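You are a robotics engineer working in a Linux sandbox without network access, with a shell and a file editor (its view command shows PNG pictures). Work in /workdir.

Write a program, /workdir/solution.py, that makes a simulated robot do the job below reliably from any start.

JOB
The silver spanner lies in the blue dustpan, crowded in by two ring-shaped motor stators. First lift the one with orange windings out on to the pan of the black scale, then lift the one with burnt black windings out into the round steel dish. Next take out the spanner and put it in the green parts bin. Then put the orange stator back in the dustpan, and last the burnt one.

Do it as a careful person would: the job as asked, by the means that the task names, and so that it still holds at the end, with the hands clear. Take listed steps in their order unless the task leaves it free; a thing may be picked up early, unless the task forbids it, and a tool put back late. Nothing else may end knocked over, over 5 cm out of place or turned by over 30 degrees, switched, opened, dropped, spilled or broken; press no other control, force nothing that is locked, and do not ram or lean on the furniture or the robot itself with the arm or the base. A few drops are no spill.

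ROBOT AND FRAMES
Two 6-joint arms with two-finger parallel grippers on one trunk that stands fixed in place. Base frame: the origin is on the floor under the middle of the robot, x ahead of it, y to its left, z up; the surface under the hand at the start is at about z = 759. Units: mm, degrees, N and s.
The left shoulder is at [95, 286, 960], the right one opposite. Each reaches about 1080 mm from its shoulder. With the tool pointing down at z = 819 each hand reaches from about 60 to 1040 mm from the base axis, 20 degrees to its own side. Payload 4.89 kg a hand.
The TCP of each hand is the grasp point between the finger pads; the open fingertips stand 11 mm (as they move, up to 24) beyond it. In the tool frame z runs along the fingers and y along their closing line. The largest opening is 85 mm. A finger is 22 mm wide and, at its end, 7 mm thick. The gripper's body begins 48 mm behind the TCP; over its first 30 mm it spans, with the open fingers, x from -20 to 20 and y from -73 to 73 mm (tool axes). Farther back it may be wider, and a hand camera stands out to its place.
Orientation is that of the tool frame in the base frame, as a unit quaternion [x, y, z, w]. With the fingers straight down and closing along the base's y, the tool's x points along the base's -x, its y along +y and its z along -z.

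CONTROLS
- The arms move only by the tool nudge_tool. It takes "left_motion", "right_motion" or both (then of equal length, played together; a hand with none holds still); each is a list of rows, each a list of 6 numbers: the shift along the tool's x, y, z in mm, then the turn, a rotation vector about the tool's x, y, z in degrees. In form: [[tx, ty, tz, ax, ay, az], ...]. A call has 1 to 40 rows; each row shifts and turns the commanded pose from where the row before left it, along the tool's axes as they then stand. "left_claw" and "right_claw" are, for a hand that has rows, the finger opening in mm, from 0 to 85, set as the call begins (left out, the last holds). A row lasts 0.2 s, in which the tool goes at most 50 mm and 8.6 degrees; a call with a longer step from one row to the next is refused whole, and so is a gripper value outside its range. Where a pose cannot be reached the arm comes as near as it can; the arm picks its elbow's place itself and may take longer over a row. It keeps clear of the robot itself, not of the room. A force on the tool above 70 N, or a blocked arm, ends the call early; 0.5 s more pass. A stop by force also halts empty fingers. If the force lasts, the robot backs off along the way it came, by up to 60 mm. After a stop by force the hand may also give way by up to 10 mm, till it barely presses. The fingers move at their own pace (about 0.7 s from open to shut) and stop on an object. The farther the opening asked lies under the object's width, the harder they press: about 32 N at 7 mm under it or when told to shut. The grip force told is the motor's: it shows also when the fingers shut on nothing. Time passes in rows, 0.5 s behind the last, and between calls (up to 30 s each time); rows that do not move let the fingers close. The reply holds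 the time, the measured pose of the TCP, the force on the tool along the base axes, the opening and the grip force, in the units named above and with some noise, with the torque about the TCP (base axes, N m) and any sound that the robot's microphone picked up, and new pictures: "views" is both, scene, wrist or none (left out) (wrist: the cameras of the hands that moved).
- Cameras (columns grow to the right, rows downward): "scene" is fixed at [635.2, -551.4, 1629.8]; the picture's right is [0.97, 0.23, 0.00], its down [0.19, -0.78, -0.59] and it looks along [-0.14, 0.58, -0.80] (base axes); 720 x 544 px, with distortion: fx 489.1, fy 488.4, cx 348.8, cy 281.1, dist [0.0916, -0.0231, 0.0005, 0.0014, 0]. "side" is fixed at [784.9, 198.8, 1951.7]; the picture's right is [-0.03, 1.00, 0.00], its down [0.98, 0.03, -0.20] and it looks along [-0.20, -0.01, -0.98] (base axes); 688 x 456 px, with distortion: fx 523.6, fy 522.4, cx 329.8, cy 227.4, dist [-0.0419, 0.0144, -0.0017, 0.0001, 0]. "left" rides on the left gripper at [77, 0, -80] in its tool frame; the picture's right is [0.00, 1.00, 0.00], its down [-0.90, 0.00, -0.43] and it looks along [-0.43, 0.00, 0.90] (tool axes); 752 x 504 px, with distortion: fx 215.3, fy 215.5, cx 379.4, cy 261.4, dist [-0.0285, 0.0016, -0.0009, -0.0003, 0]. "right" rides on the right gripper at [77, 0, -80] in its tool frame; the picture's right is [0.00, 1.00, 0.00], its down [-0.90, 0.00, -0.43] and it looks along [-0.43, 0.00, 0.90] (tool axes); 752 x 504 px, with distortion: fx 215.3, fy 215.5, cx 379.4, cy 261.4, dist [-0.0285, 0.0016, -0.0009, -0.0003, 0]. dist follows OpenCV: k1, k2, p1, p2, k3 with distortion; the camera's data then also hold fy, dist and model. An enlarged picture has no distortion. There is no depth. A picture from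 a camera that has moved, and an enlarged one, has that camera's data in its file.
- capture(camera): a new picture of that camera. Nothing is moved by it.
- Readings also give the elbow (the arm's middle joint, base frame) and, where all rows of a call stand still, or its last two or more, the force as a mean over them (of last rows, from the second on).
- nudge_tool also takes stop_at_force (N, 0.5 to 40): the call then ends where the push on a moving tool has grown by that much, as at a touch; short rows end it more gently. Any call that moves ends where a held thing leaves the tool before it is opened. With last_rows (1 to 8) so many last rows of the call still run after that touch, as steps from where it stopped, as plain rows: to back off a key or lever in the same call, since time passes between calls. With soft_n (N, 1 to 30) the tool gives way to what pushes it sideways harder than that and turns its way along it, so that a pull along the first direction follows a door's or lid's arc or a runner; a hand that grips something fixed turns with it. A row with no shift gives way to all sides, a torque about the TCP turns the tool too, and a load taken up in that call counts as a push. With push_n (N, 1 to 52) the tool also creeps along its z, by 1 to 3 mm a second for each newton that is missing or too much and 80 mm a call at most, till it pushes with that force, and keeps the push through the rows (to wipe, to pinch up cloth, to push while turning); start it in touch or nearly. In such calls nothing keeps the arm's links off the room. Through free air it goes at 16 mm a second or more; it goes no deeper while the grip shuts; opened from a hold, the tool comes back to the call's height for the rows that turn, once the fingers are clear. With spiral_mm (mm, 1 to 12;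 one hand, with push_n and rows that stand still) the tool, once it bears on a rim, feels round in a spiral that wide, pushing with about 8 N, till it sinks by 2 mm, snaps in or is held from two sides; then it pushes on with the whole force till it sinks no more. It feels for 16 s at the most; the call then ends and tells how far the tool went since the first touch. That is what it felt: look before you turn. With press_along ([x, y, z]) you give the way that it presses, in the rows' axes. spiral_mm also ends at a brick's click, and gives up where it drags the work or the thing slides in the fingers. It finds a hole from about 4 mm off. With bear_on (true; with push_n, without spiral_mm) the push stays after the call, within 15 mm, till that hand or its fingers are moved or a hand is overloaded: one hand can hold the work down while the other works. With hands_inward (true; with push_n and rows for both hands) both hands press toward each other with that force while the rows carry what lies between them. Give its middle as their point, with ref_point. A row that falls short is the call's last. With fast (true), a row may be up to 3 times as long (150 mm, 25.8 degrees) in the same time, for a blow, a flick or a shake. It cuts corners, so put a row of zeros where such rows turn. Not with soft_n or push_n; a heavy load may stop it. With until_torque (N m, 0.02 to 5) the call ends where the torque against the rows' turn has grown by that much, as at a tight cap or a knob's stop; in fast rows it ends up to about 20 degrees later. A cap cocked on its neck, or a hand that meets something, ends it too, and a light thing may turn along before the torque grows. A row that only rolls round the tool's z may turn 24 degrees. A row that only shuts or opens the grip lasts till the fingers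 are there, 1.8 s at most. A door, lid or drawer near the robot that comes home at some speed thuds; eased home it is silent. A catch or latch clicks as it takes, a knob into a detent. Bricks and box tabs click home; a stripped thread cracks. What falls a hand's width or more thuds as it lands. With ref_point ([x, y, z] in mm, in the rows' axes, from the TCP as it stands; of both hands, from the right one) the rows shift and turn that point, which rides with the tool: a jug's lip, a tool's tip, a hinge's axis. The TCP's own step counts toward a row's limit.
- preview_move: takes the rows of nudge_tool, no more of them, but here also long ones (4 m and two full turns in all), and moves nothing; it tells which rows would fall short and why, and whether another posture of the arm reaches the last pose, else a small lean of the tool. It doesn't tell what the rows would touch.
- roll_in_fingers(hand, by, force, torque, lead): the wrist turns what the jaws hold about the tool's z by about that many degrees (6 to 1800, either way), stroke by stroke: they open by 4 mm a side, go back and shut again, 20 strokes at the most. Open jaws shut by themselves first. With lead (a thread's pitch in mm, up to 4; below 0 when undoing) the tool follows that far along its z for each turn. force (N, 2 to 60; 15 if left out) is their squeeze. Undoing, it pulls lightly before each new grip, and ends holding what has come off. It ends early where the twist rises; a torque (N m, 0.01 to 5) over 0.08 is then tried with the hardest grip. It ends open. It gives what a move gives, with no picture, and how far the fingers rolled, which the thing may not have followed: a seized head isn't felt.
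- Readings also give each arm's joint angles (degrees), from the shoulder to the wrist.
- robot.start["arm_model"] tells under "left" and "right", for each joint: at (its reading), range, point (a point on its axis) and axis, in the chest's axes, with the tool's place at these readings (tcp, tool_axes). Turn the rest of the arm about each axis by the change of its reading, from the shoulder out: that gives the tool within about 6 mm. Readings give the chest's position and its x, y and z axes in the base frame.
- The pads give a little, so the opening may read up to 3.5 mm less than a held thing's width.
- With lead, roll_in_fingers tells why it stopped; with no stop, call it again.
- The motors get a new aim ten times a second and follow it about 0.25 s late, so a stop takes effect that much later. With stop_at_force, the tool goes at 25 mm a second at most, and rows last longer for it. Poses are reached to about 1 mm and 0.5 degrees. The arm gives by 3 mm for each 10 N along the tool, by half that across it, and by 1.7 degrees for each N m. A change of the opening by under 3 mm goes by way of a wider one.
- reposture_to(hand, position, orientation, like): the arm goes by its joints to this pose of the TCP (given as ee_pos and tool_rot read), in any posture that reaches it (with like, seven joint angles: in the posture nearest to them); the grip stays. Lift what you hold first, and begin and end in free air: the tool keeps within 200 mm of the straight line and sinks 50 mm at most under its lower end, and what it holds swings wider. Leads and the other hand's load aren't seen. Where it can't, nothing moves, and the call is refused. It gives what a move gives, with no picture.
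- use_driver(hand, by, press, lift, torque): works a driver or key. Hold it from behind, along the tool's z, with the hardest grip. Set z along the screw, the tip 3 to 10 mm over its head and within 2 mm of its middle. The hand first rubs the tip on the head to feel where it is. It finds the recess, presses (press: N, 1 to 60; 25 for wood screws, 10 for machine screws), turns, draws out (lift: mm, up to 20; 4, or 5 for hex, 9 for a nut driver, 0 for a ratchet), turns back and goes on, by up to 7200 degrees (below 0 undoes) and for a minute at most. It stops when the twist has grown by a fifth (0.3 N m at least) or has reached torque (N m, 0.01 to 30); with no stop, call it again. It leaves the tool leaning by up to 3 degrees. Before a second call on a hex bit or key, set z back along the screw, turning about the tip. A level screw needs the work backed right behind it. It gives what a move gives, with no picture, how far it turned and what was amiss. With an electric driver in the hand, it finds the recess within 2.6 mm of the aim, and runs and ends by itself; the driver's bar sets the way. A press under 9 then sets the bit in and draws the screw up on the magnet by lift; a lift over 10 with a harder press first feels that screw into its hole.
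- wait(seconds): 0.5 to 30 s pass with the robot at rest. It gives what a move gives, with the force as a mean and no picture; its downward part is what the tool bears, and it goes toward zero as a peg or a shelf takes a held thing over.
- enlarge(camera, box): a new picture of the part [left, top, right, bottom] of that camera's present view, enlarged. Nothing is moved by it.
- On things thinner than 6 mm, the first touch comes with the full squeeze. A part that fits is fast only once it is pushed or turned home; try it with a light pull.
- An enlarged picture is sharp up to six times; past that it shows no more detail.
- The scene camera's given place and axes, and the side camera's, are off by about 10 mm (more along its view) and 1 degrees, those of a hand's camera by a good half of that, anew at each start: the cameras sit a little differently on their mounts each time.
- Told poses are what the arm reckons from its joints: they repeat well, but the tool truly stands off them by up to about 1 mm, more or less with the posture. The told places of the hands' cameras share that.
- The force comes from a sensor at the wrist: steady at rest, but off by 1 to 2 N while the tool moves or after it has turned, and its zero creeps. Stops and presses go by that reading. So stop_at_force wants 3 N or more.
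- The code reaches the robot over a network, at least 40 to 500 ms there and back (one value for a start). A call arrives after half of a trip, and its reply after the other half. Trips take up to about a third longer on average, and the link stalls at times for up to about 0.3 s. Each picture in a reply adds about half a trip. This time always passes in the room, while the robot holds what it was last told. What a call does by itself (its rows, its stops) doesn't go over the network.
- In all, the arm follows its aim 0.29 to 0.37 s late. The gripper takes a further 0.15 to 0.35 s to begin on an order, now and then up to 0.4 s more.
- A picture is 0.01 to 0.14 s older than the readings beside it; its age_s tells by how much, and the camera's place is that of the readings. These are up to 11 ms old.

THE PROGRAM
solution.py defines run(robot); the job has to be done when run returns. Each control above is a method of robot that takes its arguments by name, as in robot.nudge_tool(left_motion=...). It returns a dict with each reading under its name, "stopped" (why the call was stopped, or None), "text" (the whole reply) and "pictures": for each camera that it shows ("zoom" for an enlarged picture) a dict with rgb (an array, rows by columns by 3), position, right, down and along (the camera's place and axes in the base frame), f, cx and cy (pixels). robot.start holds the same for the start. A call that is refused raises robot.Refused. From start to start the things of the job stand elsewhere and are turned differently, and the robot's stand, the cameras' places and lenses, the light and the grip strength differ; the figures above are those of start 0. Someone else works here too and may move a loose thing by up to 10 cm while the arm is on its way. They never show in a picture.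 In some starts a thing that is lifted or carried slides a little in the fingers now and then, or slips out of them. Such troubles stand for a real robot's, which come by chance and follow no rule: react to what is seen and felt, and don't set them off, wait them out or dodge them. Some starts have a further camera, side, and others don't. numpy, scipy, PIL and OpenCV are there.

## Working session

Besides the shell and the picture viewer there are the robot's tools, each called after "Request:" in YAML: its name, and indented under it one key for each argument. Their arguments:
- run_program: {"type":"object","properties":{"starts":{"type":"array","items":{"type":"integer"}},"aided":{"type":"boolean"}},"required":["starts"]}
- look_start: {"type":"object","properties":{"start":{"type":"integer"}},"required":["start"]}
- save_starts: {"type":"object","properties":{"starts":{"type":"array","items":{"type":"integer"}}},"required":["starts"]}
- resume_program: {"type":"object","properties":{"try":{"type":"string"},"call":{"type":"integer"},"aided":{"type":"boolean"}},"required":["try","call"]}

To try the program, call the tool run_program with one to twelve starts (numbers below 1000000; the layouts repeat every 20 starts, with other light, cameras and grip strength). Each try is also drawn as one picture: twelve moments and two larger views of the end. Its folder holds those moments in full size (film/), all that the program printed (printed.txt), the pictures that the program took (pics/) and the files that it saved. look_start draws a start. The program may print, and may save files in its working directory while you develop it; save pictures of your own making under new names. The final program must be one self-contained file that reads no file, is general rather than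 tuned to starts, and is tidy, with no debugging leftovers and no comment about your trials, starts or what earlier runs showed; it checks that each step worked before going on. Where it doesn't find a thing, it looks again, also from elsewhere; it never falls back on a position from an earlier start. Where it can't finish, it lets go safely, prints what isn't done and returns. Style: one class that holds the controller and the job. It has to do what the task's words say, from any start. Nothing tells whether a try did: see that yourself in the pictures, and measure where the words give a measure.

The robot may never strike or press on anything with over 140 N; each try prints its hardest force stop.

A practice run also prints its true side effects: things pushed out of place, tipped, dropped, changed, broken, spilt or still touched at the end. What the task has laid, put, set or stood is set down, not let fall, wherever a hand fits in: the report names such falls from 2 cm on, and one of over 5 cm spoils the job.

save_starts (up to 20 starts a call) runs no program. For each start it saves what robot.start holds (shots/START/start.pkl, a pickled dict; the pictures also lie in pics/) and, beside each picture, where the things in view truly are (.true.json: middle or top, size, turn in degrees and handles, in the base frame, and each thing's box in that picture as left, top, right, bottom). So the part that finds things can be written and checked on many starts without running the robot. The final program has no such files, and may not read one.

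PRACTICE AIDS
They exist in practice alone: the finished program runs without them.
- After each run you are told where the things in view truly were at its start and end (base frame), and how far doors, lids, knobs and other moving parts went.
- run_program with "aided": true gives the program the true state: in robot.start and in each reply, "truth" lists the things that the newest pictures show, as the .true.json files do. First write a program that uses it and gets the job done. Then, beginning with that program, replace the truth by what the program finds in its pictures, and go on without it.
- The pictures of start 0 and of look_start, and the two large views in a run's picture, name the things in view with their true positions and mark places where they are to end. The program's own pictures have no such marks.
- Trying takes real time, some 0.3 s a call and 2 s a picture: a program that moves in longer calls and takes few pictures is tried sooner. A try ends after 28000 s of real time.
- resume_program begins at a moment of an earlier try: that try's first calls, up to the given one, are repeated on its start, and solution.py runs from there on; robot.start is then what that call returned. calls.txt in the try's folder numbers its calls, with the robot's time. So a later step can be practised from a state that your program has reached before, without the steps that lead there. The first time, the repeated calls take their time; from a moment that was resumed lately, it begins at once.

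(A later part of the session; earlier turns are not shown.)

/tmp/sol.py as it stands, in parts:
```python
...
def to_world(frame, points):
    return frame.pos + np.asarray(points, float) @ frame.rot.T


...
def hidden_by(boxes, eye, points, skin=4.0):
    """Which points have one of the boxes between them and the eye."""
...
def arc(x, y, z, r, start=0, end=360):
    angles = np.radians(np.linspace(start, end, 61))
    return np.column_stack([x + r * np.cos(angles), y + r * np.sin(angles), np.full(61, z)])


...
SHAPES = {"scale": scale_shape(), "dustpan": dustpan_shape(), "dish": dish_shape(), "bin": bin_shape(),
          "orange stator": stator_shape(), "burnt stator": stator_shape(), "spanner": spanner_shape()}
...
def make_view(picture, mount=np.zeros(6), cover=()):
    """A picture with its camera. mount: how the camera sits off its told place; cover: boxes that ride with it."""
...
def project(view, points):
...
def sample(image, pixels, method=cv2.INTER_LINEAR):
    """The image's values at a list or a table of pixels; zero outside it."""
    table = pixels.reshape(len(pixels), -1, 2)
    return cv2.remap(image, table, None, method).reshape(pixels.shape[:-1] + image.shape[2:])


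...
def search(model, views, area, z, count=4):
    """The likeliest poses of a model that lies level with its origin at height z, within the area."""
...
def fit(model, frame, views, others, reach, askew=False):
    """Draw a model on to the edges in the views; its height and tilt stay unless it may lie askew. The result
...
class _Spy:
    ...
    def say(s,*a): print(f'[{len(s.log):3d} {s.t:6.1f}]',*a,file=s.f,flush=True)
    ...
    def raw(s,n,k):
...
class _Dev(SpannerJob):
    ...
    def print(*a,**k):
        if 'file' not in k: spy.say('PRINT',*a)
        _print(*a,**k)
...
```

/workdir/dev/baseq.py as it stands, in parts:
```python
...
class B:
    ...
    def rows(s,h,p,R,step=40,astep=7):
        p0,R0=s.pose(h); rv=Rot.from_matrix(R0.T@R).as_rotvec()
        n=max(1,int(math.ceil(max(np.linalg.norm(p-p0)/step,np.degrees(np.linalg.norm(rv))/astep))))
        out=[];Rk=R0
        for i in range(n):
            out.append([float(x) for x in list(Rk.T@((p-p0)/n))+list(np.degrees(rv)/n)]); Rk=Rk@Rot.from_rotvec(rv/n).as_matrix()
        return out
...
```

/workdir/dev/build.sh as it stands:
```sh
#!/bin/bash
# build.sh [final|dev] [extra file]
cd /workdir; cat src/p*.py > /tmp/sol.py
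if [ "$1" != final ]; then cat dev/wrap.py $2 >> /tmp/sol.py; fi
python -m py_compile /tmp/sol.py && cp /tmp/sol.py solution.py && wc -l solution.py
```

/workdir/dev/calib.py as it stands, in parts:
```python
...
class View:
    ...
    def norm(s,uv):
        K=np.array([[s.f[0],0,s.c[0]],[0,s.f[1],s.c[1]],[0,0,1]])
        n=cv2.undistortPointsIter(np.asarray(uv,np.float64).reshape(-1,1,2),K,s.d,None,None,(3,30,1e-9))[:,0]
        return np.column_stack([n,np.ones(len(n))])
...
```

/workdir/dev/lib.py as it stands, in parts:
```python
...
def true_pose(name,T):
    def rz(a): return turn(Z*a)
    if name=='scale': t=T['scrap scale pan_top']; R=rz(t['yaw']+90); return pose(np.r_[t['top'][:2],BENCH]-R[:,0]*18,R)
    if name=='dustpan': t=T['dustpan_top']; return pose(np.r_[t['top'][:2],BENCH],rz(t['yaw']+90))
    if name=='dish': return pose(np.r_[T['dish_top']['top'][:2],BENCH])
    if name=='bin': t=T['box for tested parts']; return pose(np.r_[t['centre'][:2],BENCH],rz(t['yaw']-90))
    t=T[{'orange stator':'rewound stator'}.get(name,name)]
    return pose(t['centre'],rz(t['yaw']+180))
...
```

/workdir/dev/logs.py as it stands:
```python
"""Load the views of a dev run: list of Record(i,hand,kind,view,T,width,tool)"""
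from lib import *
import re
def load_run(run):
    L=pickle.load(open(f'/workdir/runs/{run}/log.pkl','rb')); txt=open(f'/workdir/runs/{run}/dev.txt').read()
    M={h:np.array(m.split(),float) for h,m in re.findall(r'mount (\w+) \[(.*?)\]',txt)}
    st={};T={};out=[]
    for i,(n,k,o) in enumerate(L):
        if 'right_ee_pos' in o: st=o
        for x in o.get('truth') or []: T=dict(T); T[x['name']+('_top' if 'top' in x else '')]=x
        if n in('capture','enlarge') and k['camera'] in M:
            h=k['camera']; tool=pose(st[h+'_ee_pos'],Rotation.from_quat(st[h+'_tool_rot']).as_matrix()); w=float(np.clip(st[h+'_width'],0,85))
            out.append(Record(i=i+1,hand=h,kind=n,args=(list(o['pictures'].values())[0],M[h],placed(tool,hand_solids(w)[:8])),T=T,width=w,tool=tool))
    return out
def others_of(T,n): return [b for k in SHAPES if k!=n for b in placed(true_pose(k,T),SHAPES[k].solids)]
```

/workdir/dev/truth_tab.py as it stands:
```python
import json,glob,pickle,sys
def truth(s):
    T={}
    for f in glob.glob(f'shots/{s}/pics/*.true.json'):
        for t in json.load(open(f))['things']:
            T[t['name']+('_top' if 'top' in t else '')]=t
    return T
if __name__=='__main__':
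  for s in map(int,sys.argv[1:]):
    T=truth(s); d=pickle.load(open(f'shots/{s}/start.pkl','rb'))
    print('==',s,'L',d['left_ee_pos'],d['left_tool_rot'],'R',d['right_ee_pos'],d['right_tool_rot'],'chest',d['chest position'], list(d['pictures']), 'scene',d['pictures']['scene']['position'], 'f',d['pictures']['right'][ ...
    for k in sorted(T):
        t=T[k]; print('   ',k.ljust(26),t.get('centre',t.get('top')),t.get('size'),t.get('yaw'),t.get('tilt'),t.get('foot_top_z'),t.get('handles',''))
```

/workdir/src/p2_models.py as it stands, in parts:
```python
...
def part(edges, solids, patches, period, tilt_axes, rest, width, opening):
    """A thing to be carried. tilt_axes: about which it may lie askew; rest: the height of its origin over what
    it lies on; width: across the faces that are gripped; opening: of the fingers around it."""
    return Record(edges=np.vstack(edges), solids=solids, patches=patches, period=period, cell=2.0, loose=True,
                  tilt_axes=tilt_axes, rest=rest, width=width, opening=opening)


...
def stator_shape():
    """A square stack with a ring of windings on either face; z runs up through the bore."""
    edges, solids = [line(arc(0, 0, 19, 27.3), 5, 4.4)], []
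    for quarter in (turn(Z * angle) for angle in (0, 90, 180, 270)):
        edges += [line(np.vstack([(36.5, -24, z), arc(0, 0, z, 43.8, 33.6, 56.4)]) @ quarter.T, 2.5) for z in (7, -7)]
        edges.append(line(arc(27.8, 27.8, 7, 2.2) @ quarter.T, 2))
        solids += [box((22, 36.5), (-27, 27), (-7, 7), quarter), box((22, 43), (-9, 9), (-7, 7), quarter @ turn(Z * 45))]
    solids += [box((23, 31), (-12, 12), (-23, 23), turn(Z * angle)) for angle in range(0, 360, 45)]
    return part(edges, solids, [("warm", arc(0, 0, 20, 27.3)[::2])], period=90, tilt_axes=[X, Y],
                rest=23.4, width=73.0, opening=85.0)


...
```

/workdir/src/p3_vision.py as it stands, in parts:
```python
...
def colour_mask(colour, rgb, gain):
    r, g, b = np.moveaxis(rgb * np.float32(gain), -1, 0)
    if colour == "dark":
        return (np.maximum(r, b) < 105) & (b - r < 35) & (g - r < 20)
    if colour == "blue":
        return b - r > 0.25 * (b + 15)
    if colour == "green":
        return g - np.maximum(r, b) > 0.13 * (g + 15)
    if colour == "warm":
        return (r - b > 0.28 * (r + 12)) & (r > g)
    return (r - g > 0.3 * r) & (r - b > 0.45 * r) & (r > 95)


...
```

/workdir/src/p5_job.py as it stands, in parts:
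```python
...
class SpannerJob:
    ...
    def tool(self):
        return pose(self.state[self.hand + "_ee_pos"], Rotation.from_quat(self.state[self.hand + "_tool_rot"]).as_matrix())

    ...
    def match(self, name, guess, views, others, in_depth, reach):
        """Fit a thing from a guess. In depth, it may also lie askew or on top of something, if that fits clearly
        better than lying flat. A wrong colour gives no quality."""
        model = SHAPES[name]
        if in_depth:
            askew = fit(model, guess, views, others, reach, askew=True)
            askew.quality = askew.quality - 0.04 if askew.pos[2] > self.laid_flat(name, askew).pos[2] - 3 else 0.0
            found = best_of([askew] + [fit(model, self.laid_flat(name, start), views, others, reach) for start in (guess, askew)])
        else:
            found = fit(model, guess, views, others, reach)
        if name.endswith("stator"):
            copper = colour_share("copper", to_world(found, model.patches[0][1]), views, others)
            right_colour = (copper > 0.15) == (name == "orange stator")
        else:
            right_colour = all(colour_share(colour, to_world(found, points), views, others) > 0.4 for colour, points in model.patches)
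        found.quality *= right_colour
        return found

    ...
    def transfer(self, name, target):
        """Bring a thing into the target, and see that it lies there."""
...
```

View /workdir/view/a.png

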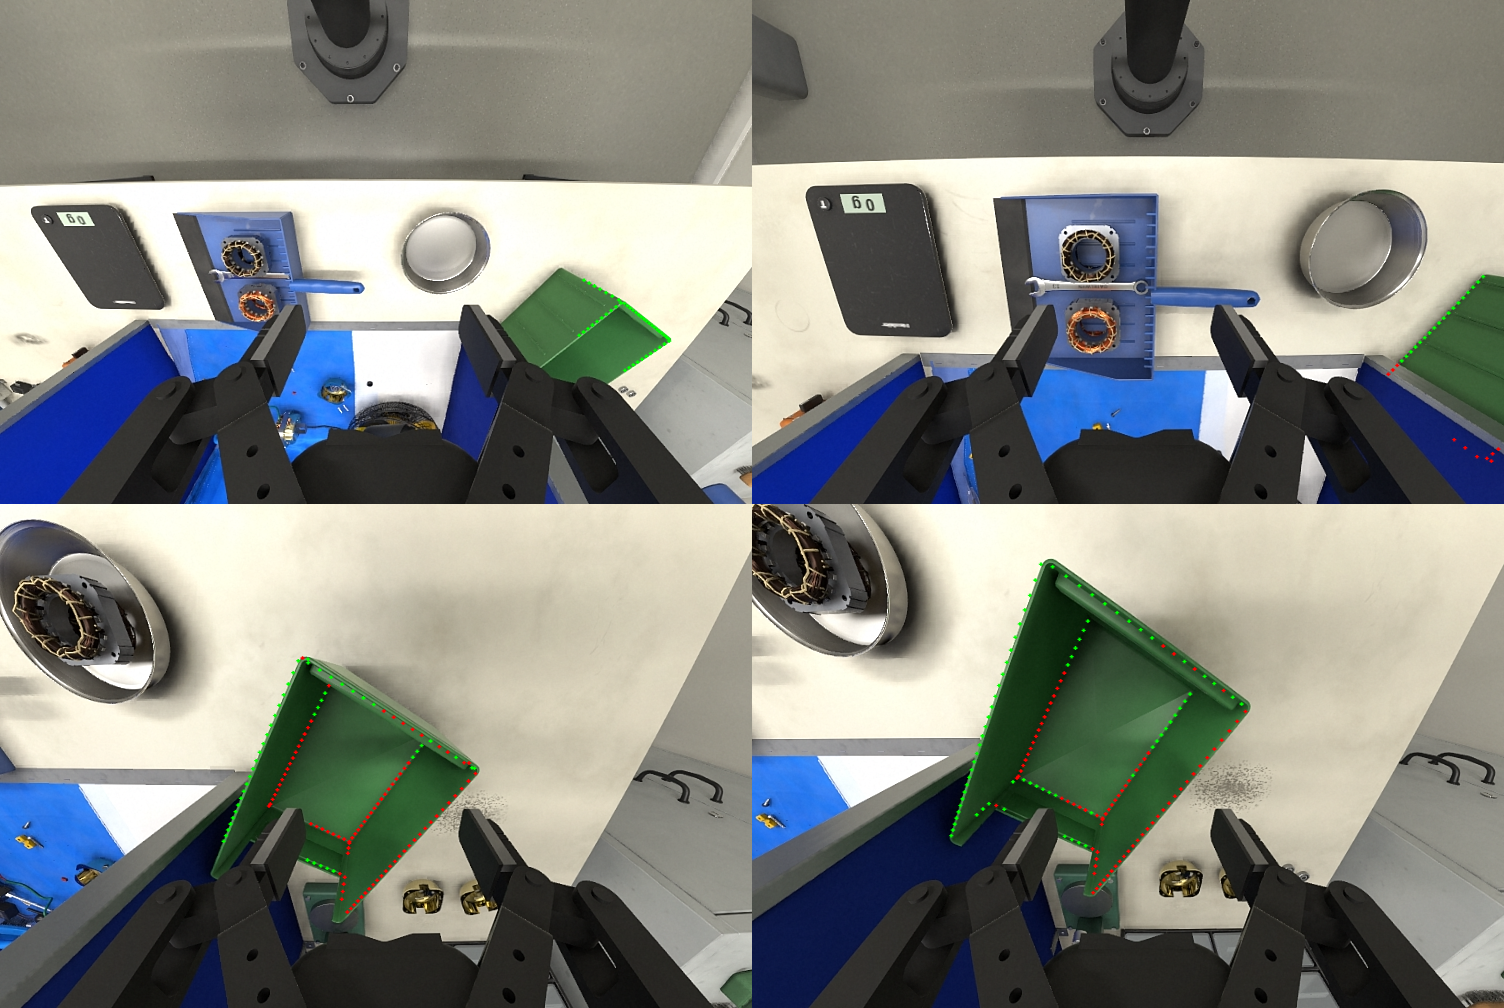

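```bash
cd /workdir; cat > /tmp/t15.py <<'E'
import sys,os; sys.path.insert(0,'dev')
from logs import *
out=[]
for run in sorted(os.listdir('runs')):
    if not run[:3] in('007','008','009'): continue
    for d in load_run(run):
        if d.width<80: continue
        v=None
        for n in('orange stator','burnt stator'):
            t=true_pose(n,d.T)
            if np.linalg.norm((t.pos-d.tool.pos)[:2])>200: continue
            if v is None: v=make_view(*d.args)
            m=SHAPES[n]; o=others_of(d.T,n)
            f=fit(m,t,[v],o,2.5)
            if f.quality<.45: continue
            P=to_world(f,np.vstack([arc(0,0,20,r)[:-1] for r in(25.5,27.3,29)])); px=project(v,P); ok=(sample(v.clear,px,cv2.INTER_NEAREST)>0)&~hidden_by(o,v.pos,P)
            if ok.sum()<30: continue
            out.append((run,d.i,d.kind,n,sample(v.rgb,px)[ok].astype(float),v.gain))
pickle.dump(out,open('/tmp/col.pkl','wb')); print(len(out))
E
time python /tmp/t15.py; python - <<'E'
import sys; sys.path.insert(0,'/workdir/dev')
from truth_tab import truth
import numpy as np
print([tuple(int(x) for x in (np.array(truth(s)['box for tested parts']['centre'])-truth(s)['dustpan_top']['top'])[:2])+(int(truth(s)['box for tested parts']['yaw']),) for s in range(20)])
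print([tuple(int(x) for x in (np.array(truth(s)['dish_top']['top'])-truth(s)['dustpan_top']['top'])[:2]) for s in range(20)])
print([tuple(int(x) for x in (np.array(truth(s)['scrap scale pan_top']['top'])-truth(s)['dustpan_top']['top'])[:2]) for s in range(20)])
E
```

```text
1206
[(6, 586, -135), (-40, 619, -170), (117, 589, 58), (84, 501, -59), (41, 539, 116), (33, 590, 11), (-57, 585, -116), (-31, 562, -67), (45, 532, 128), (51, 541, -144), (18, 561, 68), (0, 579, 169), (-49, 519, -124), (-1, 584, -70), (-34, 518, -127), (-37, 540, -18), (-68, 491, -152), (-4, 504, 111), (51, 574, 131), (23, 433, -90)]
[(0, 260), (0, 260), (-55, 345), (0, 260), (0, 260), (0, 260), (51, 325), (22, 316), (0, 260), (0, 260), (0, 260), (0, 260), (0, 260), (0, 260), (0, 260), (0, 260), (0, 260), (0, 260), (12, 336), (0, 260)]
[(-12, -300), (-12, -300), (-12, -300), (-12, -300), (-12, -300), (-12, -300), (-12, -300), (-12, -300), (-12, -300), (-12, -300), (-12, -300), (-12, -300), (-12, -300), (-12, -300), (-12, -300), (-12, -300), (-12, -300), (-12, -300), (-12, -300), (-12, -300)]
real	0m52.803s
user	0m47.403s
sys	0m7.135s
```

```bash
cd /workdir; cat > /tmp/t16.py <<'E'
import pickle,numpy as np,cv2
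D=pickle.load(open('/tmp/col.pkl','rb'))
def feats(c,g):
    r,gr,b=(c*g).T
    return dict(old=np.mean((r-gr>.3*r)&(r-b>.45*r)&(r>95)),
     a=np.mean((r-gr>.22*r)&(r-b>.38*r)&(r>95)),
     b=np.mean((r-gr>35)), c=np.mean((r-gr>28)), d=np.mean((r-gr>42)),
     e=np.mean(r-gr), f=np.median(r-gr), g=np.percentile(r-gr,75), h=np.median(r), i=np.mean(r-gr-(gr-b)>0), j=np.mean((r-gr>30)&(r-gr>gr-b)),k=np.mean((r-gr>25)&(r-gr>.8*(gr-b))&(r>80)))
F=[feats(d[4],d[5]) for d in D]; O=np.array([d[3][0]=='o' for d in D])
for k in F[0]:
    x=np.array([f[k] for f in F]); print(k,'orange',np.round(np.percentile(x[O],[0,1,5,50]),2),'burnt',np.round(np.percentile(x[~O],[50,95,99,100]),2))
x=np.array([f['old'] for f in F])
for i in np.argsort(np.where(O,x,9))[:8]: print(D[i][:4],round(D[i][5],2),round(x[i],2),np.median(D[i][4],0))
E
python /tmp/t16.py
```

```text
old orange [0.3  0.33 0.38 0.53] burnt [0.   0.01 0.02 0.02]
a orange [0.37 0.4  0.47 0.75] burnt [0.   0.11 0.14 0.23]
b orange [0.48 0.53 0.59 0.75] burnt [0.   0.07 0.14 0.16]
c orange [0.62 0.64 0.7  0.92] burnt [0.   0.3  0.41 0.45]
d orange [0.34 0.41 0.48 0.6 ] burnt [0.   0.   0.01 0.01]
e orange [37.56 40.01 43.97 50.78] burnt [13.51 22.95 24.93 25.12]
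f orange [32.2  37.27 40.89 47.68] burnt [13.44 23.38 24.98 25.54]
g orange [47.49 50.71 54.   62.95] burnt [15.52 29.3  32.32 33.63]
h orange [108.05 116.67 124.05 147.62] burnt [ 85.29 103.35 109.61 114.25]
i orange [0.56 0.6  0.62 0.88] burnt [0.29 0.52 0.54 0.63]
j orange [0.5  0.58 0.61 0.83] burnt [0.   0.04 0.04 0.06]
k orange [0.53 0.57 0.65 0.93] burnt [0.   0.31 0.36 0.38]
('009_start118', 38, 'capture', 'orange stator') 0.95 0.3 [114.   77.5  51. ]
('008_start112', 36, 'capture', 'orange stator') 0.95 0.31 [130.5  93.5  61. ]
('009_start118', 130, 'capture', 'orange stator') 1.04 0.32 [123.  86.  58.]
('009_start118', 141, 'enlarge', 'orange stator') 1.04 0.32 [119.   69.   38.5]
('009_start118', 151, 'enlarge', 'orange stator') 1.09 0.33 [121.   68.   38.5]
('007_start107', 130, 'enlarge', 'orange stator') 1.1 0.33 [102.   57.5  33.5]
('009_start118', 131, 'enlarge', 'orange stator') 1.04 0.33 [125.   70.5  42. ]
('008_start108', 37, 'capture', 'orange stator') 0.96 0.34 [126.   80.5  49. ]
```

```bash
cd /workdir; python - <<'E'
p='src/p3_vision.py'; s=open(p).read()
s=s.replace("    return (r - g > 0.3 * r) & (r - b > 0.45 * r) & (r > 95)\n","    return (r - g > 30) & (r - g > g - b)     # copper\n")
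open(p,'w').write(s)
p='src/p2_models.py'; s=open(p).read()
s=s.replace('''    return part(edges, solids, [("warm", arc(0, 0, 20, 27.3)[::2])], period=90, tilt_axes=[X, Y],
                rest=23.4,''','''    windings = np.vstack([arc(0, 0, 20, radius)[1::2] for radius in (25.5, 27.3, 29)])
    return part(edges, solids, [("warm", windings)], period=90, tilt_axes=[X, Y], rest=23.4,''')
open(p,'w').write(s)
p='src/p5_job.py'; s=open(p).read()
s=s.replace("(copper > 0.15)","(copper > 0.22)")
open(p,'w').write(s)
E
grep -n "windings" src/p2_models.py
```

```text
90:    """A square stack with a ring of windings on either face; z runs up through the bore."""
97:    windings = np.vstack([arc(0, 0, 20, radius)[1::2] for radius in (25.5, 27.3, 29)])
98:    return part(edges, solids, [("warm", windings)], period=90, tilt_axes=[X, Y], rest=23.4, width=73.0, opening=85.0)
```

View /workdir/runs/009_start102/film.png

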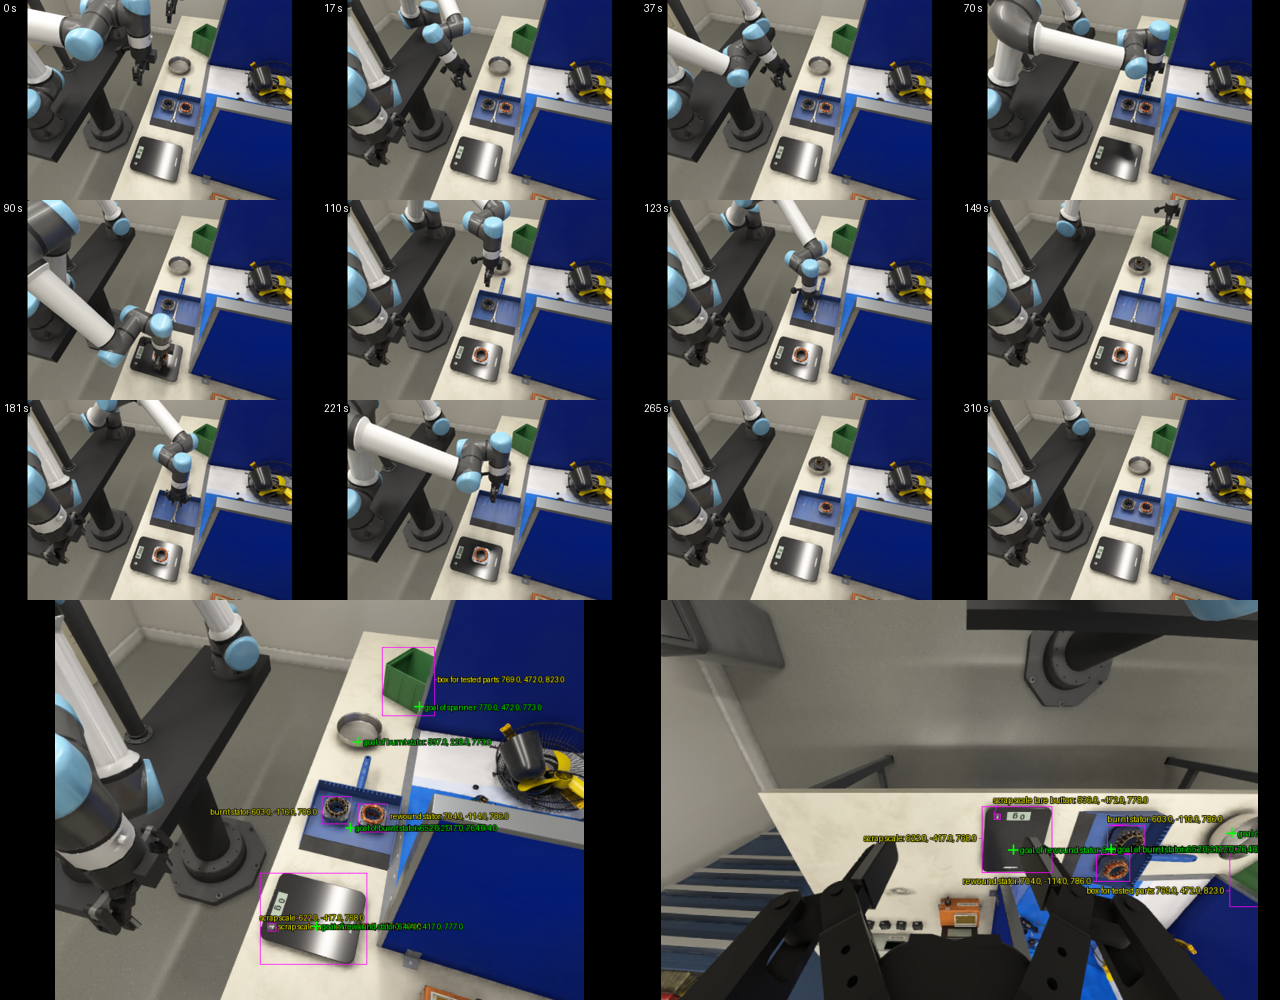

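```bash
cd /workdir; cat > dev/inj_drop.py <<'E'

def _setup(spy,job):
    rng=np.random.default_rng(int(spy.start['pictures']['scene']['rgb'].astype(np.int64).sum())%100000)
    st=Record(armed=False,seen=set())
    carry=job.carry; transfer=job.transfer
    def t(name,target): st.key=(name,target); return transfer(name,target)
    def c(goal):
        st.armed=st.key not in st.seen and rng.random()<0.7; st.seen.add(st.key); return carry(goal)
    job.carry=c; job.transfer=t
    def hook(s,n,k):
        if n=='nudge_tool' and st.armed:
            st.armed=False; h=job.hand; rows=k[h+'_motion']; cut=int(rng.integers(2,len(rows)-2))
            s.raw(n,{h+'_motion':rows[:cut]})
            s.say('INJECT drop',job.load.name,cut,'of',len(rows))
            w=SHAPES[job.load.name].width
            s.raw(n,{h+'_motion':[[0.]*6]*2,h+'_claw':min(85,w+12)})
            o=dict(s.raw(n,{h+'_motion':rows[cut:cut+1]+[[0.]*6]*2,h+'_claw':0 if w<50 else 85})); o['stopped']='stopped: the held thing left the tool'
            return o
    spy.hook=hook
E
dev/build.sh dev dev/inj_drop.py
```

```text
1186 solution.py
```

Request:
run_program:
  starts: [120,121,123,124,126,129,133,139]
  aided: true

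```text
start 120: the program ran to its end; ended at 946 s after 223 calls; force stops 0; side effects: burnt stator was dropped, not set down; burnt stator was let fall 6 cm into its place; picture: runs/010_start120/film.png
truly, at the start (base frame, mm): rewound stator middle [702.0, 34.0, 786.0], turned -90.0 degrees; scrap scale pan top [640.0, -266.0, 777.0], turned -90.0 degrees; burnt stator middle [602.0, 34.0, 786.0], turned -90.0 degrees; dish top [652.0, 294.0, 773.0], turned -90.0 degrees; spanner middle [652.0, 24.0, 768.0], turned -90.0 degrees; box for tested parts middle [658.0, 620.0, 821.0], turned -135.0 degrees; dustpan top [652.0, 34.0, 764.0], turned -90.0 degrees; steel parts dish middle [652.0, 294.0, 780.0], turned -90.0 degrees; scrap scale middle [622.0, -266.0, 768.0], turned -90.0 degrees; dustpan middle [652.0, 72.0, 791.0], turned -90.0 degrees; scrap scale tare button middle [536.0, -321.0, 778.0], slid to -0.0 (shut 0.0, open 2.0)
truly, at the end (base frame, mm): rewound stator middle [640.0, -264.0, 800.0], turned -88.0 degrees; scrap scale pan top [640.0, -266.0, 777.0], turned -90.0 degrees; burnt stator middle [521.0, 167.0, 796.0], turned -37.0 degrees; dish top [652.0, 294.0, 773.0], turned -90.0 degrees; spanner middle [652.0, 23.0, 768.0], turned -90.0 degrees; box for tested parts middle [658.0, 620.0, 821.0], turned -135.0 degrees; dustpan top [652.0, 32.0, 764.0], turned -89.0 degrees; scrap scale tare button middle [536.0, -321.0, 778.0], slid to -0.0 (shut 0.0, open 2.0)
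truly, parts that move: scrap scale tare button slides from 0 (shut) to 2 (open) mm: -0 at the start, -0 to -0 on the way, -0 at the end; left front guard clip turns from 0 (shut) to 90 (open) degrees: 90 at the start, 90 to 90 on the way, 90 at the end; meter switch turns from 0 (shut) to 90 (open) degrees: 0 at the start, 0 to 0 on the way, 0 at the end; press ram slides from 0 (shut) to 44 (open) mm: -0 at the start, -0 to -0 on the way, -0 at the end
The orange stator is not in the fingers.
Done: the orange stator to the scale.
The burnt stator is not in the fingers.
The burnt stator is nowhere to be seen.
Not done: the burnt stator to the dish.
Not done: the spanner to the bin.
Not done: the orange stator to the dustpan.
Not done: the burnt stator to the dustpan.

start 121: the program ran to its end; ended at 1086 s after 288 calls; force stops 0; side effects: rewound stator was let fall 3 cm into its place; picture: runs/010_start121/film.png
truly, at the start (base frame, mm): rewound stator middle [702.0, -46.0, 786.0], turned -90.0 degrees; scrap scale pan top [640.0, -346.0, 777.0], turned -90.0 degrees; burnt stator middle [602.0, -46.0, 786.0], turned -90.0 degrees; dish top [652.0, 214.0, 773.0], turned -90.0 degrees; spanner middle [652.0, -56.0, 768.0], turned -90.0 degrees; box for tested parts middle [612.0, 573.0, 821.0], turned -169.0 degrees; dustpan top [652.0, -46.0, 764.0], turned -90.0 degrees; steel parts dish middle [652.0, 214.0, 780.0], turned -90.0 degrees; dustpan middle [652.0, -8.0, 791.0], turned -90.0 degrees; scrap scale middle [622.0, -346.0, 768.0], turned -90.0 degrees; scrap scale tare button middle [536.0, -401.0, 778.0], slid to -0.0 (shut 0.0, open 2.0)
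truly, at the end (base frame, mm): rewound stator middle [657.0, -223.0, 796.0], turned -89.0 degrees; scrap scale pan top [640.0, -346.0, 777.0], turned -90.0 degrees; burnt stator middle [651.0, 212.0, 796.0], turned -15.0 degrees; dish top [652.0, 214.0, 773.0], turned -90.0 degrees; spanner middle [599.0, 487.0, 767.0], turned -79.0 degrees; box for tested parts middle [598.0, 486.0, 821.0], turned -169.0 degrees; dustpan top [652.0, -46.0, 764.0], turned -90.0 degrees; scrap scale tare button middle [536.0, -401.0, 778.0], slid to -0.0 (shut 0.0, open 2.0); scrap scale middle [622.0, -346.0, 768.0], turned -90.0 degrees
truly, parts that move: scrap scale tare button slides from 0 (shut) to 2 (open) mm: -0 at the start, -0 to -0 on the way, -0 at the end; meter switch turns from 0 (shut) to 90 (open) degrees: 0 at the start, 0 to 0 on the way, 0 at the end; left front guard clip turns from 0 (shut) to 90 (open) degrees: 90 at the start, 90 to 90 on the way, 90 at the end; press ram slides from 0 (shut) to 44 (open) mm: -0 at the start, -0 to -0 on the way, -0 at the end
Done: the orange stator to the scale.
Done: the burnt stator to the dish.
The spanner is not in the fingers.
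Done: the spanner to the bin.
The orange stator is not in the fingers.
The orange stator is nowhere to be seen.
Not done: the orange stator to the dustpan.
Not done: the burnt stator to the dustpan.

start 123: the program ran to its end; ended at 362 s after 173 calls; force stops 0; side effects: burnt stator was dropped, not set down; burnt stator was let fall 9 cm into its place; picture: runs/010_start123/film.png
truly, at the start (base frame, mm): rewound stator middle [802.0, -17.0, 786.0], turned -90.0 degrees; scrap scale pan top [740.0, -317.0, 777.0], turned -90.0 degrees; burnt stator middle [702.0, -17.0, 786.0], turned -90.0 degrees; dish top [752.0, 243.0, 773.0], turned -90.0 degrees; spanner middle [752.0, -27.0, 768.0], turned -90.0 degrees; box for tested parts middle [836.0, 484.0, 821.0], turned -59.0 degrees; dustpan top [752.0, -17.0, 764.0], turned -90.0 degrees; steel parts dish middle [752.0, 243.0, 780.0], turned -90.0 degrees
truly, at the end (base frame, mm): rewound stator middle [741.0, -316.0, 800.0], turned -90.0 degrees; scrap scale pan top [740.0, -317.0, 777.0], turned -90.0 degrees; burnt stator middle [678.0, 123.0, 782.0], turned -14.0 degrees; dish top [752.0, 243.0, 773.0], turned -90.0 degrees; spanner middle [752.0, -27.0, 768.0], turned -90.0 degrees; box for tested parts middle [836.0, 484.0, 821.0], turned -59.0 degrees; dustpan top [752.0, -17.0, 764.0], turned -90.0 degrees; scrap scale tare button middle [636.0, -372.0, 778.0], slid to -0.0 (shut 0.0, open 2.0)
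truly, parts that move: scrap scale tare button slides from 0 (shut) to 2 (open) mm: -0 at the start, -0 to -0 on the way, -0 at the end; meter switch turns from 0 (shut) to 90 (open) degrees: 0 at the start, 0 to 0 on the way, 0 at the end; left front guard clip turns from 0 (shut) to 90 (open) degrees: 90 at the start, 90 to 90 on the way, 90 at the end
The orange stator is not in the fingers.
Done: the orange stator to the scale.
The burnt stator is not in the fingers.
No hand fits round the burnt stator as it lies and takes it to the dish.
No hand fits round the burnt stator as it lies and takes it to the dish.
No hand fits round the burnt stator as it lies and takes it to the dish.
No hand fits round the burnt stator as it lies and takes it to the dish.
No hand fits round the burnt stator as it lies and takes it to the dish.
No hand fits round the burnt stator as it lies and takes it to the dish.
No hand fits round the burnt stator as it lies and takes it to the dish.
No hand fits round the burnt stator as it lies and takes it to the dish.
No hand fits round the burnt stator as it lies and takes it to the dish.
Not done: the burnt stator to the dish.
Not done: the spanner to the bin.
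Not done: the orange stator to the dustpan.
Not done: the burnt stator to the dustpan.

start 124: the program ran to its end; ended at 604 s after 273 calls; force stops 0; side effects: none; picture: runs/010_start124/film.png
truly, at the start (base frame, mm): rewound stator middle [738.0, -80.0, 786.0], turned -90.0 degrees; scrap scale pan top [676.0, -380.0, 777.0], turned -90.0 degrees; burnt stator middle [638.0, -80.0, 786.0], turned -90.0 degrees; dish top [688.0, 180.0, 773.0], turned -90.0 degrees; spanner middle [688.0, -90.0, 769.0], turned -90.0 degrees; box for tested parts middle [729.0, 459.0, 821.0], turned 116.0 degrees; dustpan top [688.0, -80.0, 765.0], turned -90.0 degrees; steel parts dish middle [688.0, 180.0, 780.0], turned -90.0 degrees
truly, at the end (base frame, mm): rewound stator middle [738.0, -81.0, 786.0], turned -91.0 degrees; scrap scale pan top [676.0, -380.0, 777.0], turned -90.0 degrees; burnt stator middle [637.0, -83.0, 786.0], turned -90.0 degrees; dish top [688.0, 180.0, 773.0], turned -90.0 degrees; spanner middle [733.0, 457.0, 767.0], turned -153.0 degrees; box for tested parts middle [729.0, 459.0, 821.0], turned 116.0 degrees; dustpan top [688.0, -82.0, 765.0], turned -90.0 degrees; scrap scale tare button middle [572.0, -435.0, 778.0], slid to -0.0 (shut 0.0, open 2.0); scrap scale middle [658.0, -380.0, 768.0], turned -90.0 degrees
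truly, parts that move: scrap scale tare button slides from 0 (shut) to 2 (open) mm: -0 at the start, -0 to -0 on the way, -0 at the end; left front guard clip turns from 0 (shut) to 90 (open) degrees: 90 at the start, 90 to 90 on the way, 90 at the end; meter switch turns from 0 (shut) to 90 (open) degrees: 0 at the start, 0 to 0 on the way, 0 at the end; press lever turns from 0 (shut) to 115 (open) degrees: -0 at the start, -0 to -0 on the way, -0 at the end; press ram slides from 0 (shut) to 44 (open) mm: -0 at the start, -0 to -0 on the way, -0 at the end
The orange stator is not in the fingers.
Done: the orange stator to the scale.
The burnt stator is not in the fingers.
Done: the burnt stator to the dish.
The spanner is not in the fingers.
Done: the spanner to the bin.
The orange stator is not in the fingers.
Done: the orange stator to the dustpan.
The burnt stator is not in the fingers.
Done: the burnt stator to the dustpan.

start 126: the program ran to its end; ended at 400 s after 228 calls; force stops 0; side effects: none; picture: runs/010_start126/film.png
truly, at the start (base frame, mm): rewound stator middle [702.0, 126.0, 786.0], turned -90.0 degrees; scrap scale pan top [640.0, -174.0, 777.0], turned -90.0 degrees; burnt stator middle [602.0, 126.0, 786.0], turned -90.0 degrees; dish top [703.0, 451.0, 773.0], turned 77.0 degrees; spanner middle [652.0, 116.0, 768.0], turned -90.0 degrees; box for tested parts middle [595.0, 711.0, 821.0], turned -116.0 degrees; dustpan top [652.0, 126.0, 764.0], turned -90.0 degrees; scrap scale tare button middle [536.0, -229.0, 778.0], slid to -0.0 (shut 0.0, open 2.0); scrap scale middle [622.0, -174.0, 768.0], turned -90.0 degrees; dustpan middle [652.0, 164.0, 791.0], turned -90.0 degrees; steel parts dish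 middle [703.0, 451.0, 780.0], turned 77.0 degrees
truly, at the end (base frame, mm): rewound stator middle [704.0, 127.0, 786.0], turned -90.0 degrees; scrap scale pan top [640.0, -174.0, 777.0], turned -90.0 degrees; burnt stator middle [603.0, 126.0, 786.0], turned -91.0 degrees; dish top [703.0, 451.0, 773.0], turned 77.0 degrees; spanner middle [596.0, 711.0, 767.0], turned -26.0 degrees; box for tested parts middle [595.0, 711.0, 821.0], turned -116.0 degrees; dustpan top [652.0, 126.0, 764.0], turned -90.0 degrees; steel parts dish middle [703.0, 451.0, 780.0], turned 77.0 degrees
truly, parts that move: scrap scale tare button slides from 0 (shut) to 2 (open) mm: -0 at the start, -0 to -0 on the way, -0 at the end; left front guard clip turns from 0 (shut) to 90 (open) degrees: 90 at the start, 90 to 90 on the way, 90 at the end; press ram slides from 0 (shut) to 44 (open) mm: -0 at the start, -0 to -0 on the way, -0 at the end
The orange stator is not in the fingers.
Done: the orange stator to the scale.
Done: the burnt stator to the dish.
The spanner is not in the fingers.
Done: the spanner to the bin.
The orange stator is not in the fingers.
Done: the orange stator to the dustpan.
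Done: the burnt stator to the dustpan.

start 129: the program ran to its end; ended at 547 s after 239 calls; force stops 0; side effects: none; picture: runs/010_start129/film.png
truly, at the start (base frame, mm): rewound stator middle [802.0, 65.0, 786.0], turned -90.0 degrees; scrap scale pan top [740.0, -235.0, 777.0], turned -90.0 degrees; burnt stator middle [702.0, 65.0, 786.0], turned -90.0 degrees; dish top [752.0, 325.0, 773.0], turned -90.0 degrees; spanner middle [752.0, 55.0, 768.0], turned -90.0 degrees; box for tested parts middle [803.0, 606.0, 821.0], turned -144.0 degrees; dustpan top [752.0, 65.0, 764.0], turned -90.0 degrees; scrap scale tare button middle [636.0, -290.0, 778.0], slid to -0.0 (shut 0.0, open 2.0); scrap scale middle [722.0, -235.0, 768.0], turned -90.0 degrees; steel parts dish middle [752.0, 325.0, 780.0], turned -90.0 degrees; dustpan middle [752.0, 103.0, 791.0], turned -90.0 degrees
truly, at the end (base frame, mm): rewound stator middle [802.0, 67.0, 786.0], turned -90.0 degrees; scrap scale pan top [740.0, -235.0, 777.0], turned -90.0 degrees; burnt stator middle [702.0, 66.0, 786.0], turned 179.0 degrees; dish top [752.0, 325.0, 773.0], turned -90.0 degrees; spanner middle [810.0, 593.0, 767.0], turned 127.0 degrees; box for tested parts middle [803.0, 606.0, 821.0], turned -144.0 degrees; dustpan top [752.0, 65.0, 764.0], turned -90.0 degrees
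truly, parts that move: scrap scale tare button slides from 0 (shut) to 2 (open) mm: -0 at the start, -0 to -0 on the way, -0 at the end; left front guard clip turns from 0 (shut) to 90 (open) degrees: 90 at the start, 90 to 90 on the way, 90 at the end; meter switch turns from 0 (shut) to 90 (open) degrees: 0 at the start, 0 to 0 on the way, 0 at the end; press ram slides from 0 (shut) to 44 (open) mm: -0 at the start, -0 to -0 on the way, -0 at the end; press lever turns from 0 (shut) to 115 (open) degrees: -0 at the start, -0 to -0 on the way, -0 at the end
Done: the orange stator to the scale.
Done: the burnt stator to the dish.
The spanner is not in the fingers.
Done: the spanner to the bin.
The orange stator is not in the fingers.
Done: the orange stator to the dustpan.
The burnt stator is not in the fingers.
Done: the burnt stator to the dustpan.

start 133: the program ran to its end; ended at 372 s after 208 calls; force stops 0; side effects: none; picture: runs/010_start133/film.png
truly, at the start (base frame, mm): rewound stator middle [702.0, 41.0, 786.0], turned -90.0 degrees; scrap scale pan top [640.0, -259.0, 777.0], turned -90.0 degrees; burnt stator middle [602.0, 41.0, 786.0], turned -90.0 degrees; dish top [652.0, 301.0, 773.0], turned -90.0 degrees; spanner middle [652.0, 31.0, 768.0], turned -90.0 degrees; box for tested parts middle [651.0, 625.0, 821.0], turned -70.0 degrees; dustpan top [652.0, 41.0, 764.0], turned -90.0 degrees; scrap scale middle [622.0, -259.0, 768.0], turned -90.0 degrees; scrap scale tare button middle [536.0, -314.0, 778.0], slid to -0.0 (shut 0.0, open 2.0); dustpan middle [652.0, 78.0, 791.0], turned -90.0 degrees
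truly, at the end (base frame, mm): rewound stator middle [703.0, 41.0, 786.0], turned -180.0 degrees; scrap scale pan top [640.0, -259.0, 777.0], turned -90.0 degrees; burnt stator middle [605.0, 42.0, 786.0], turned -91.0 degrees; dish top [652.0, 301.0, 773.0], turned -90.0 degrees; spanner middle [651.0, 625.0, 767.0], turned -159.0 degrees; box for tested parts middle [651.0, 625.0, 821.0], turned -70.0 degrees; dustpan top [652.0, 41.0, 764.0], turned -90.0 degrees; scrap scale tare button middle [536.0, -314.0, 778.0], slid to -0.0 (shut 0.0, open 2.0)
truly, parts that move: scrap scale tare button slides from 0 (shut) to 2 (open) mm: -0 at the start, -0 to -0 on the way, -0 at the end; left front guard clip turns from 0 (shut) to 90 (open) degrees: 90 at the start, 90 to 90 on the way, 90 at the end; meter switch turns from 0 (shut) to 90 (open) degrees: 0 at the start, 0 to 0 on the way, 0 at the end; press ram slides from 0 (shut) to 44 (open) mm: -0 at the start, -0 to -0 on the way, -0 at the end
The orange stator is not in the fingers.
Done: the orange stator to the scale.
Done: the burnt stator to the dish.
Done: the spanner to the bin.
The orange stator is not in the fingers.
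Done: the orange stator to the dustpan.
Done: the burnt stator to the dustpan.

start 139: the program ran to its end; ended at 997 s after 232 calls; force stops 0; side effects: burnt stator was dropped, not set down; burnt stator was let fall 7 cm into its place; picture: runs/010_start139/film.png
truly, at the start (base frame, mm): rewound stator middle [752.0, 83.0, 786.0], turned -90.0 degrees; scrap scale pan top [690.0, -217.0, 777.0], turned -90.0 degrees; burnt stator middle [652.0, 83.0, 786.0], turned -90.0 degrees; dish top [702.0, 343.0, 773.0], turned -90.0 degrees; spanner middle [702.0, 73.0, 768.0], turned -90.0 degrees; box for tested parts middle [725.0, 516.0, 821.0], turned -90.0 degrees; dustpan top [702.0, 83.0, 764.0], turned -90.0 degrees; steel parts dish middle [702.0, 343.0, 780.0], turned -90.0 degrees; scrap scale tare button middle [586.0, -272.0, 778.0], slid to -0.0 (shut 0.0, open 2.0); scrap scale middle [672.0, -217.0, 768.0], turned -90.0 degrees
truly, at the end (base frame, mm): rewound stator middle [691.0, -215.0, 800.0], turned -180.0 degrees; scrap scale pan top [690.0, -217.0, 777.0], turned -90.0 degrees; burnt stator middle [654.0, 212.0, 796.0], turned 145.0 degrees; dish top [702.0, 343.0, 773.0], turned -90.0 degrees; spanner middle [705.0, 72.0, 768.0], turned -91.0 degrees; box for tested parts middle [725.0, 516.0, 821.0], turned -90.0 degrees; dustpan top [706.0, 82.0, 764.0], turned -92.0 degrees
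truly, parts that move: scrap scale tare button slides from 0 (shut) to 2 (open) mm: -0 at the start, -0 to -0 on the way, -0 at the end; left front guard clip turns from 0 (shut) to 90 (open) degrees: 90 at the start, 90 to 90 on the way, 90 at the end; meter switch turns from 0 (shut) to 90 (open) degrees: 0 at the start, 0 to 0 on the way, 0 at the end; press ram slides from 0 (shut) to 44 (open) mm: -0 at the start, -0 to -0 on the way, -0 at the end; press lever turns from 0 (shut) to 115 (open) degrees: -0 at the start, -0 to -0 on the way, -0 at the end
The orange stator is not in the fingers.
Done: the orange stator to the scale.
The burnt stator is not in the fingers.
The burnt stator is nowhere to be seen.
Not done: the burnt stator to the dish.
Not done: the spanner to the bin.
Not done: the orange stator to the dustpan.
Not done: the burnt stator to the dustpan.
```

```bash
cd /workdir; python - <<'E'
import pickle,glob,re,numpy as np
for r in('120','121','123','139'):
    L=pickle.load(open(f'runs/010_start{r}/log.pkl','rb')); T={}
    for n,k,o in L:
        for t in o.get('truth') or []: T[t['name']]=t
    print(r,[(T[n]['centre'],T[n]['yaw'],T[n]['tilt']) for n in('rewound stator','burnt stator')])
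for f in sorted(glob.glob('runs/00[89]*/dev.txt')+glob.glob('runs/010*/dev.txt')):
    out=[];cur=None
    for l in open(f):
        if ' plan ' in l: cur=[l.split()[l.split().index('plan')+1][:2]]; out.append(cur)
        m=re.search(r'inhand \[(.*)\] tilt (\d+)',l)
        if m and cur: cur.append(int(np.array(m[1].split(),float)[2]))
        if 'INJECT' in l: cur.append('INJ')
        if 'not in the fingers' in l: cur.append('LOST')
    print(f[5:17],' '.join(c[0]+':'+','.join(map(str,c[1:])) for c in out if len(c)>1)[:230])
E
```

```text
120 [([640.0, -264.0, 800.0], -88.0, 0), ([521.0, 167.0, 796.0], -37.0, 107)]
121 [([657.0, -223.0, 796.0], -89.0, 73), ([651.0, 212.0, 796.0], -15.0, 0)]
123 [([741.0, -316.0, 800.0], -90.0, 0), ([678.0, 123.0, 782.0], -14.0, 0)]
139 [([691.0, -215.0, 800.0], -180.0, 0), ([654.0, 212.0, 796.0], 145.0, 90)]
008_start101 or:0,-1,0 bu:-1,0,0,0 sp:-1,-1,-1 or:0,0,0 bu:0,-1,0
008_start103 or:7,7,7 bu:0,0,0,3,10,10,9 bu:0,0,0,5,11,11,11 bu:5,4,5
008_start105 or:4,4,3 bu:0,0,0 sp:84,LOST sp:0,-1,-1 or:11,12,11 bu:9,8,9
008_start108 or:0,0,0 bu:0,0,0 sp:-1,-1,-1,-1 sp:-1,-1,-1 or:0,0,0 bu:0,0,0
008_start110 or:-1,-1,0 bu:6,6,5,6,11,12,12 bu:0,0,0,0
008_start112 or:0,0,0 bu:-1,0,0 sp:-1,-1,-1 or:0,0,0 bu:0,1,0
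008_start115 or:0,0,0 bu:0,0,0,0 sp:-1,-1,-1 or:0,1,1 bu:1,0,0
008_start117 or:0,0,0 bu:8,7,8 sp:3,3,3 or:1,0,1 bu:0,0,-1
009_start102 or:0,0,0 bu:0,0,0 sp:-1,0,0 or:1,1,0 bu:0,0,-1
009_start103 or:0,0,0 bu:-1,-1,0 sp:1,3,2 or:7,7,7 bu:0,0,0
009_start110 or:3,3,3 bu:0,0,0 sp:1,1,0 or:5,5,5 bu:0,0,0
009_start111 or:0,0,0 bu:0,0,0 sp:-1,-1,-1 or:0,0,0 bu:0,0,0
009_start114 or:0,0,0 bu:6,6,6 sp:-1,-1,-1 or:1,1,0 bu:0,0,0
009_start116 or:0,1,0 bu:3,3,3 sp:-1,0,0 or:3,3,3 bu:0,0,0
009_start118 or:-1,0,0 bu:0,0,0 sp:-1,0,-1 or:0,0,0 bu:0,0,0
009_start119 or:-1,-1,0 bu:-1,-1,0 sp:-1,0,-1 or:0,1,0 bu:0,0,0
010_start120 or:-1,INJ,43,43,LOST or:1,0,1 bu:0,INJ,77,77,LOST
010_start121 or:4,5,5 bu:10,10,10 sp:58,INJ,58,57,LOST sp:-1,0,-1 or:1,INJ,27,30,LOST
010_start123 or:0,INJ,56,56,LOST or:0,0,1 bu:0,INJ,93,93,LOST
010_start124 or:-1,INJ,56,56,LOST or:-1,-2,-1 bu:0,INJ,72,72,LOST bu:-1,-1,-1 sp:-1,INJ,63,63,LOST sp:2,3,3 or:1,INJ,28,28,LOST or:0,1,0 bu:-1,INJ,24,42,LOST bu:0,0,0
010_start126 or:0,INJ,25,41,LOST or:-1,0,0 bu:0,-1,0 sp:-1,INJ,153,153,LOST sp:1,1,1 or:0,INJ,42,42,LOST or:-1,-1,-1 bu:0,0,0
010_start129 or:0,0,0 bu:0,0,0 sp:-1,INJ,53,53,LOST sp:0,0,0,1 or:1,INJ,42,42,LOST or:0,-1,0,0,0 bu:0,INJ,91,91,LOST bu:1,0,0
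010_start133 or:-1,INJ,60,60,LOST or:0,0,1 bu:-1,-1,0 sp:0,0,-1 or:0,INJ,28,28,LOST or:0,0,0 bu:0,0,0
010_start139 or:-1,INJ,45,45,LOST or:-1,-1,-1 bu:0,INJ,68,77,LOST
```

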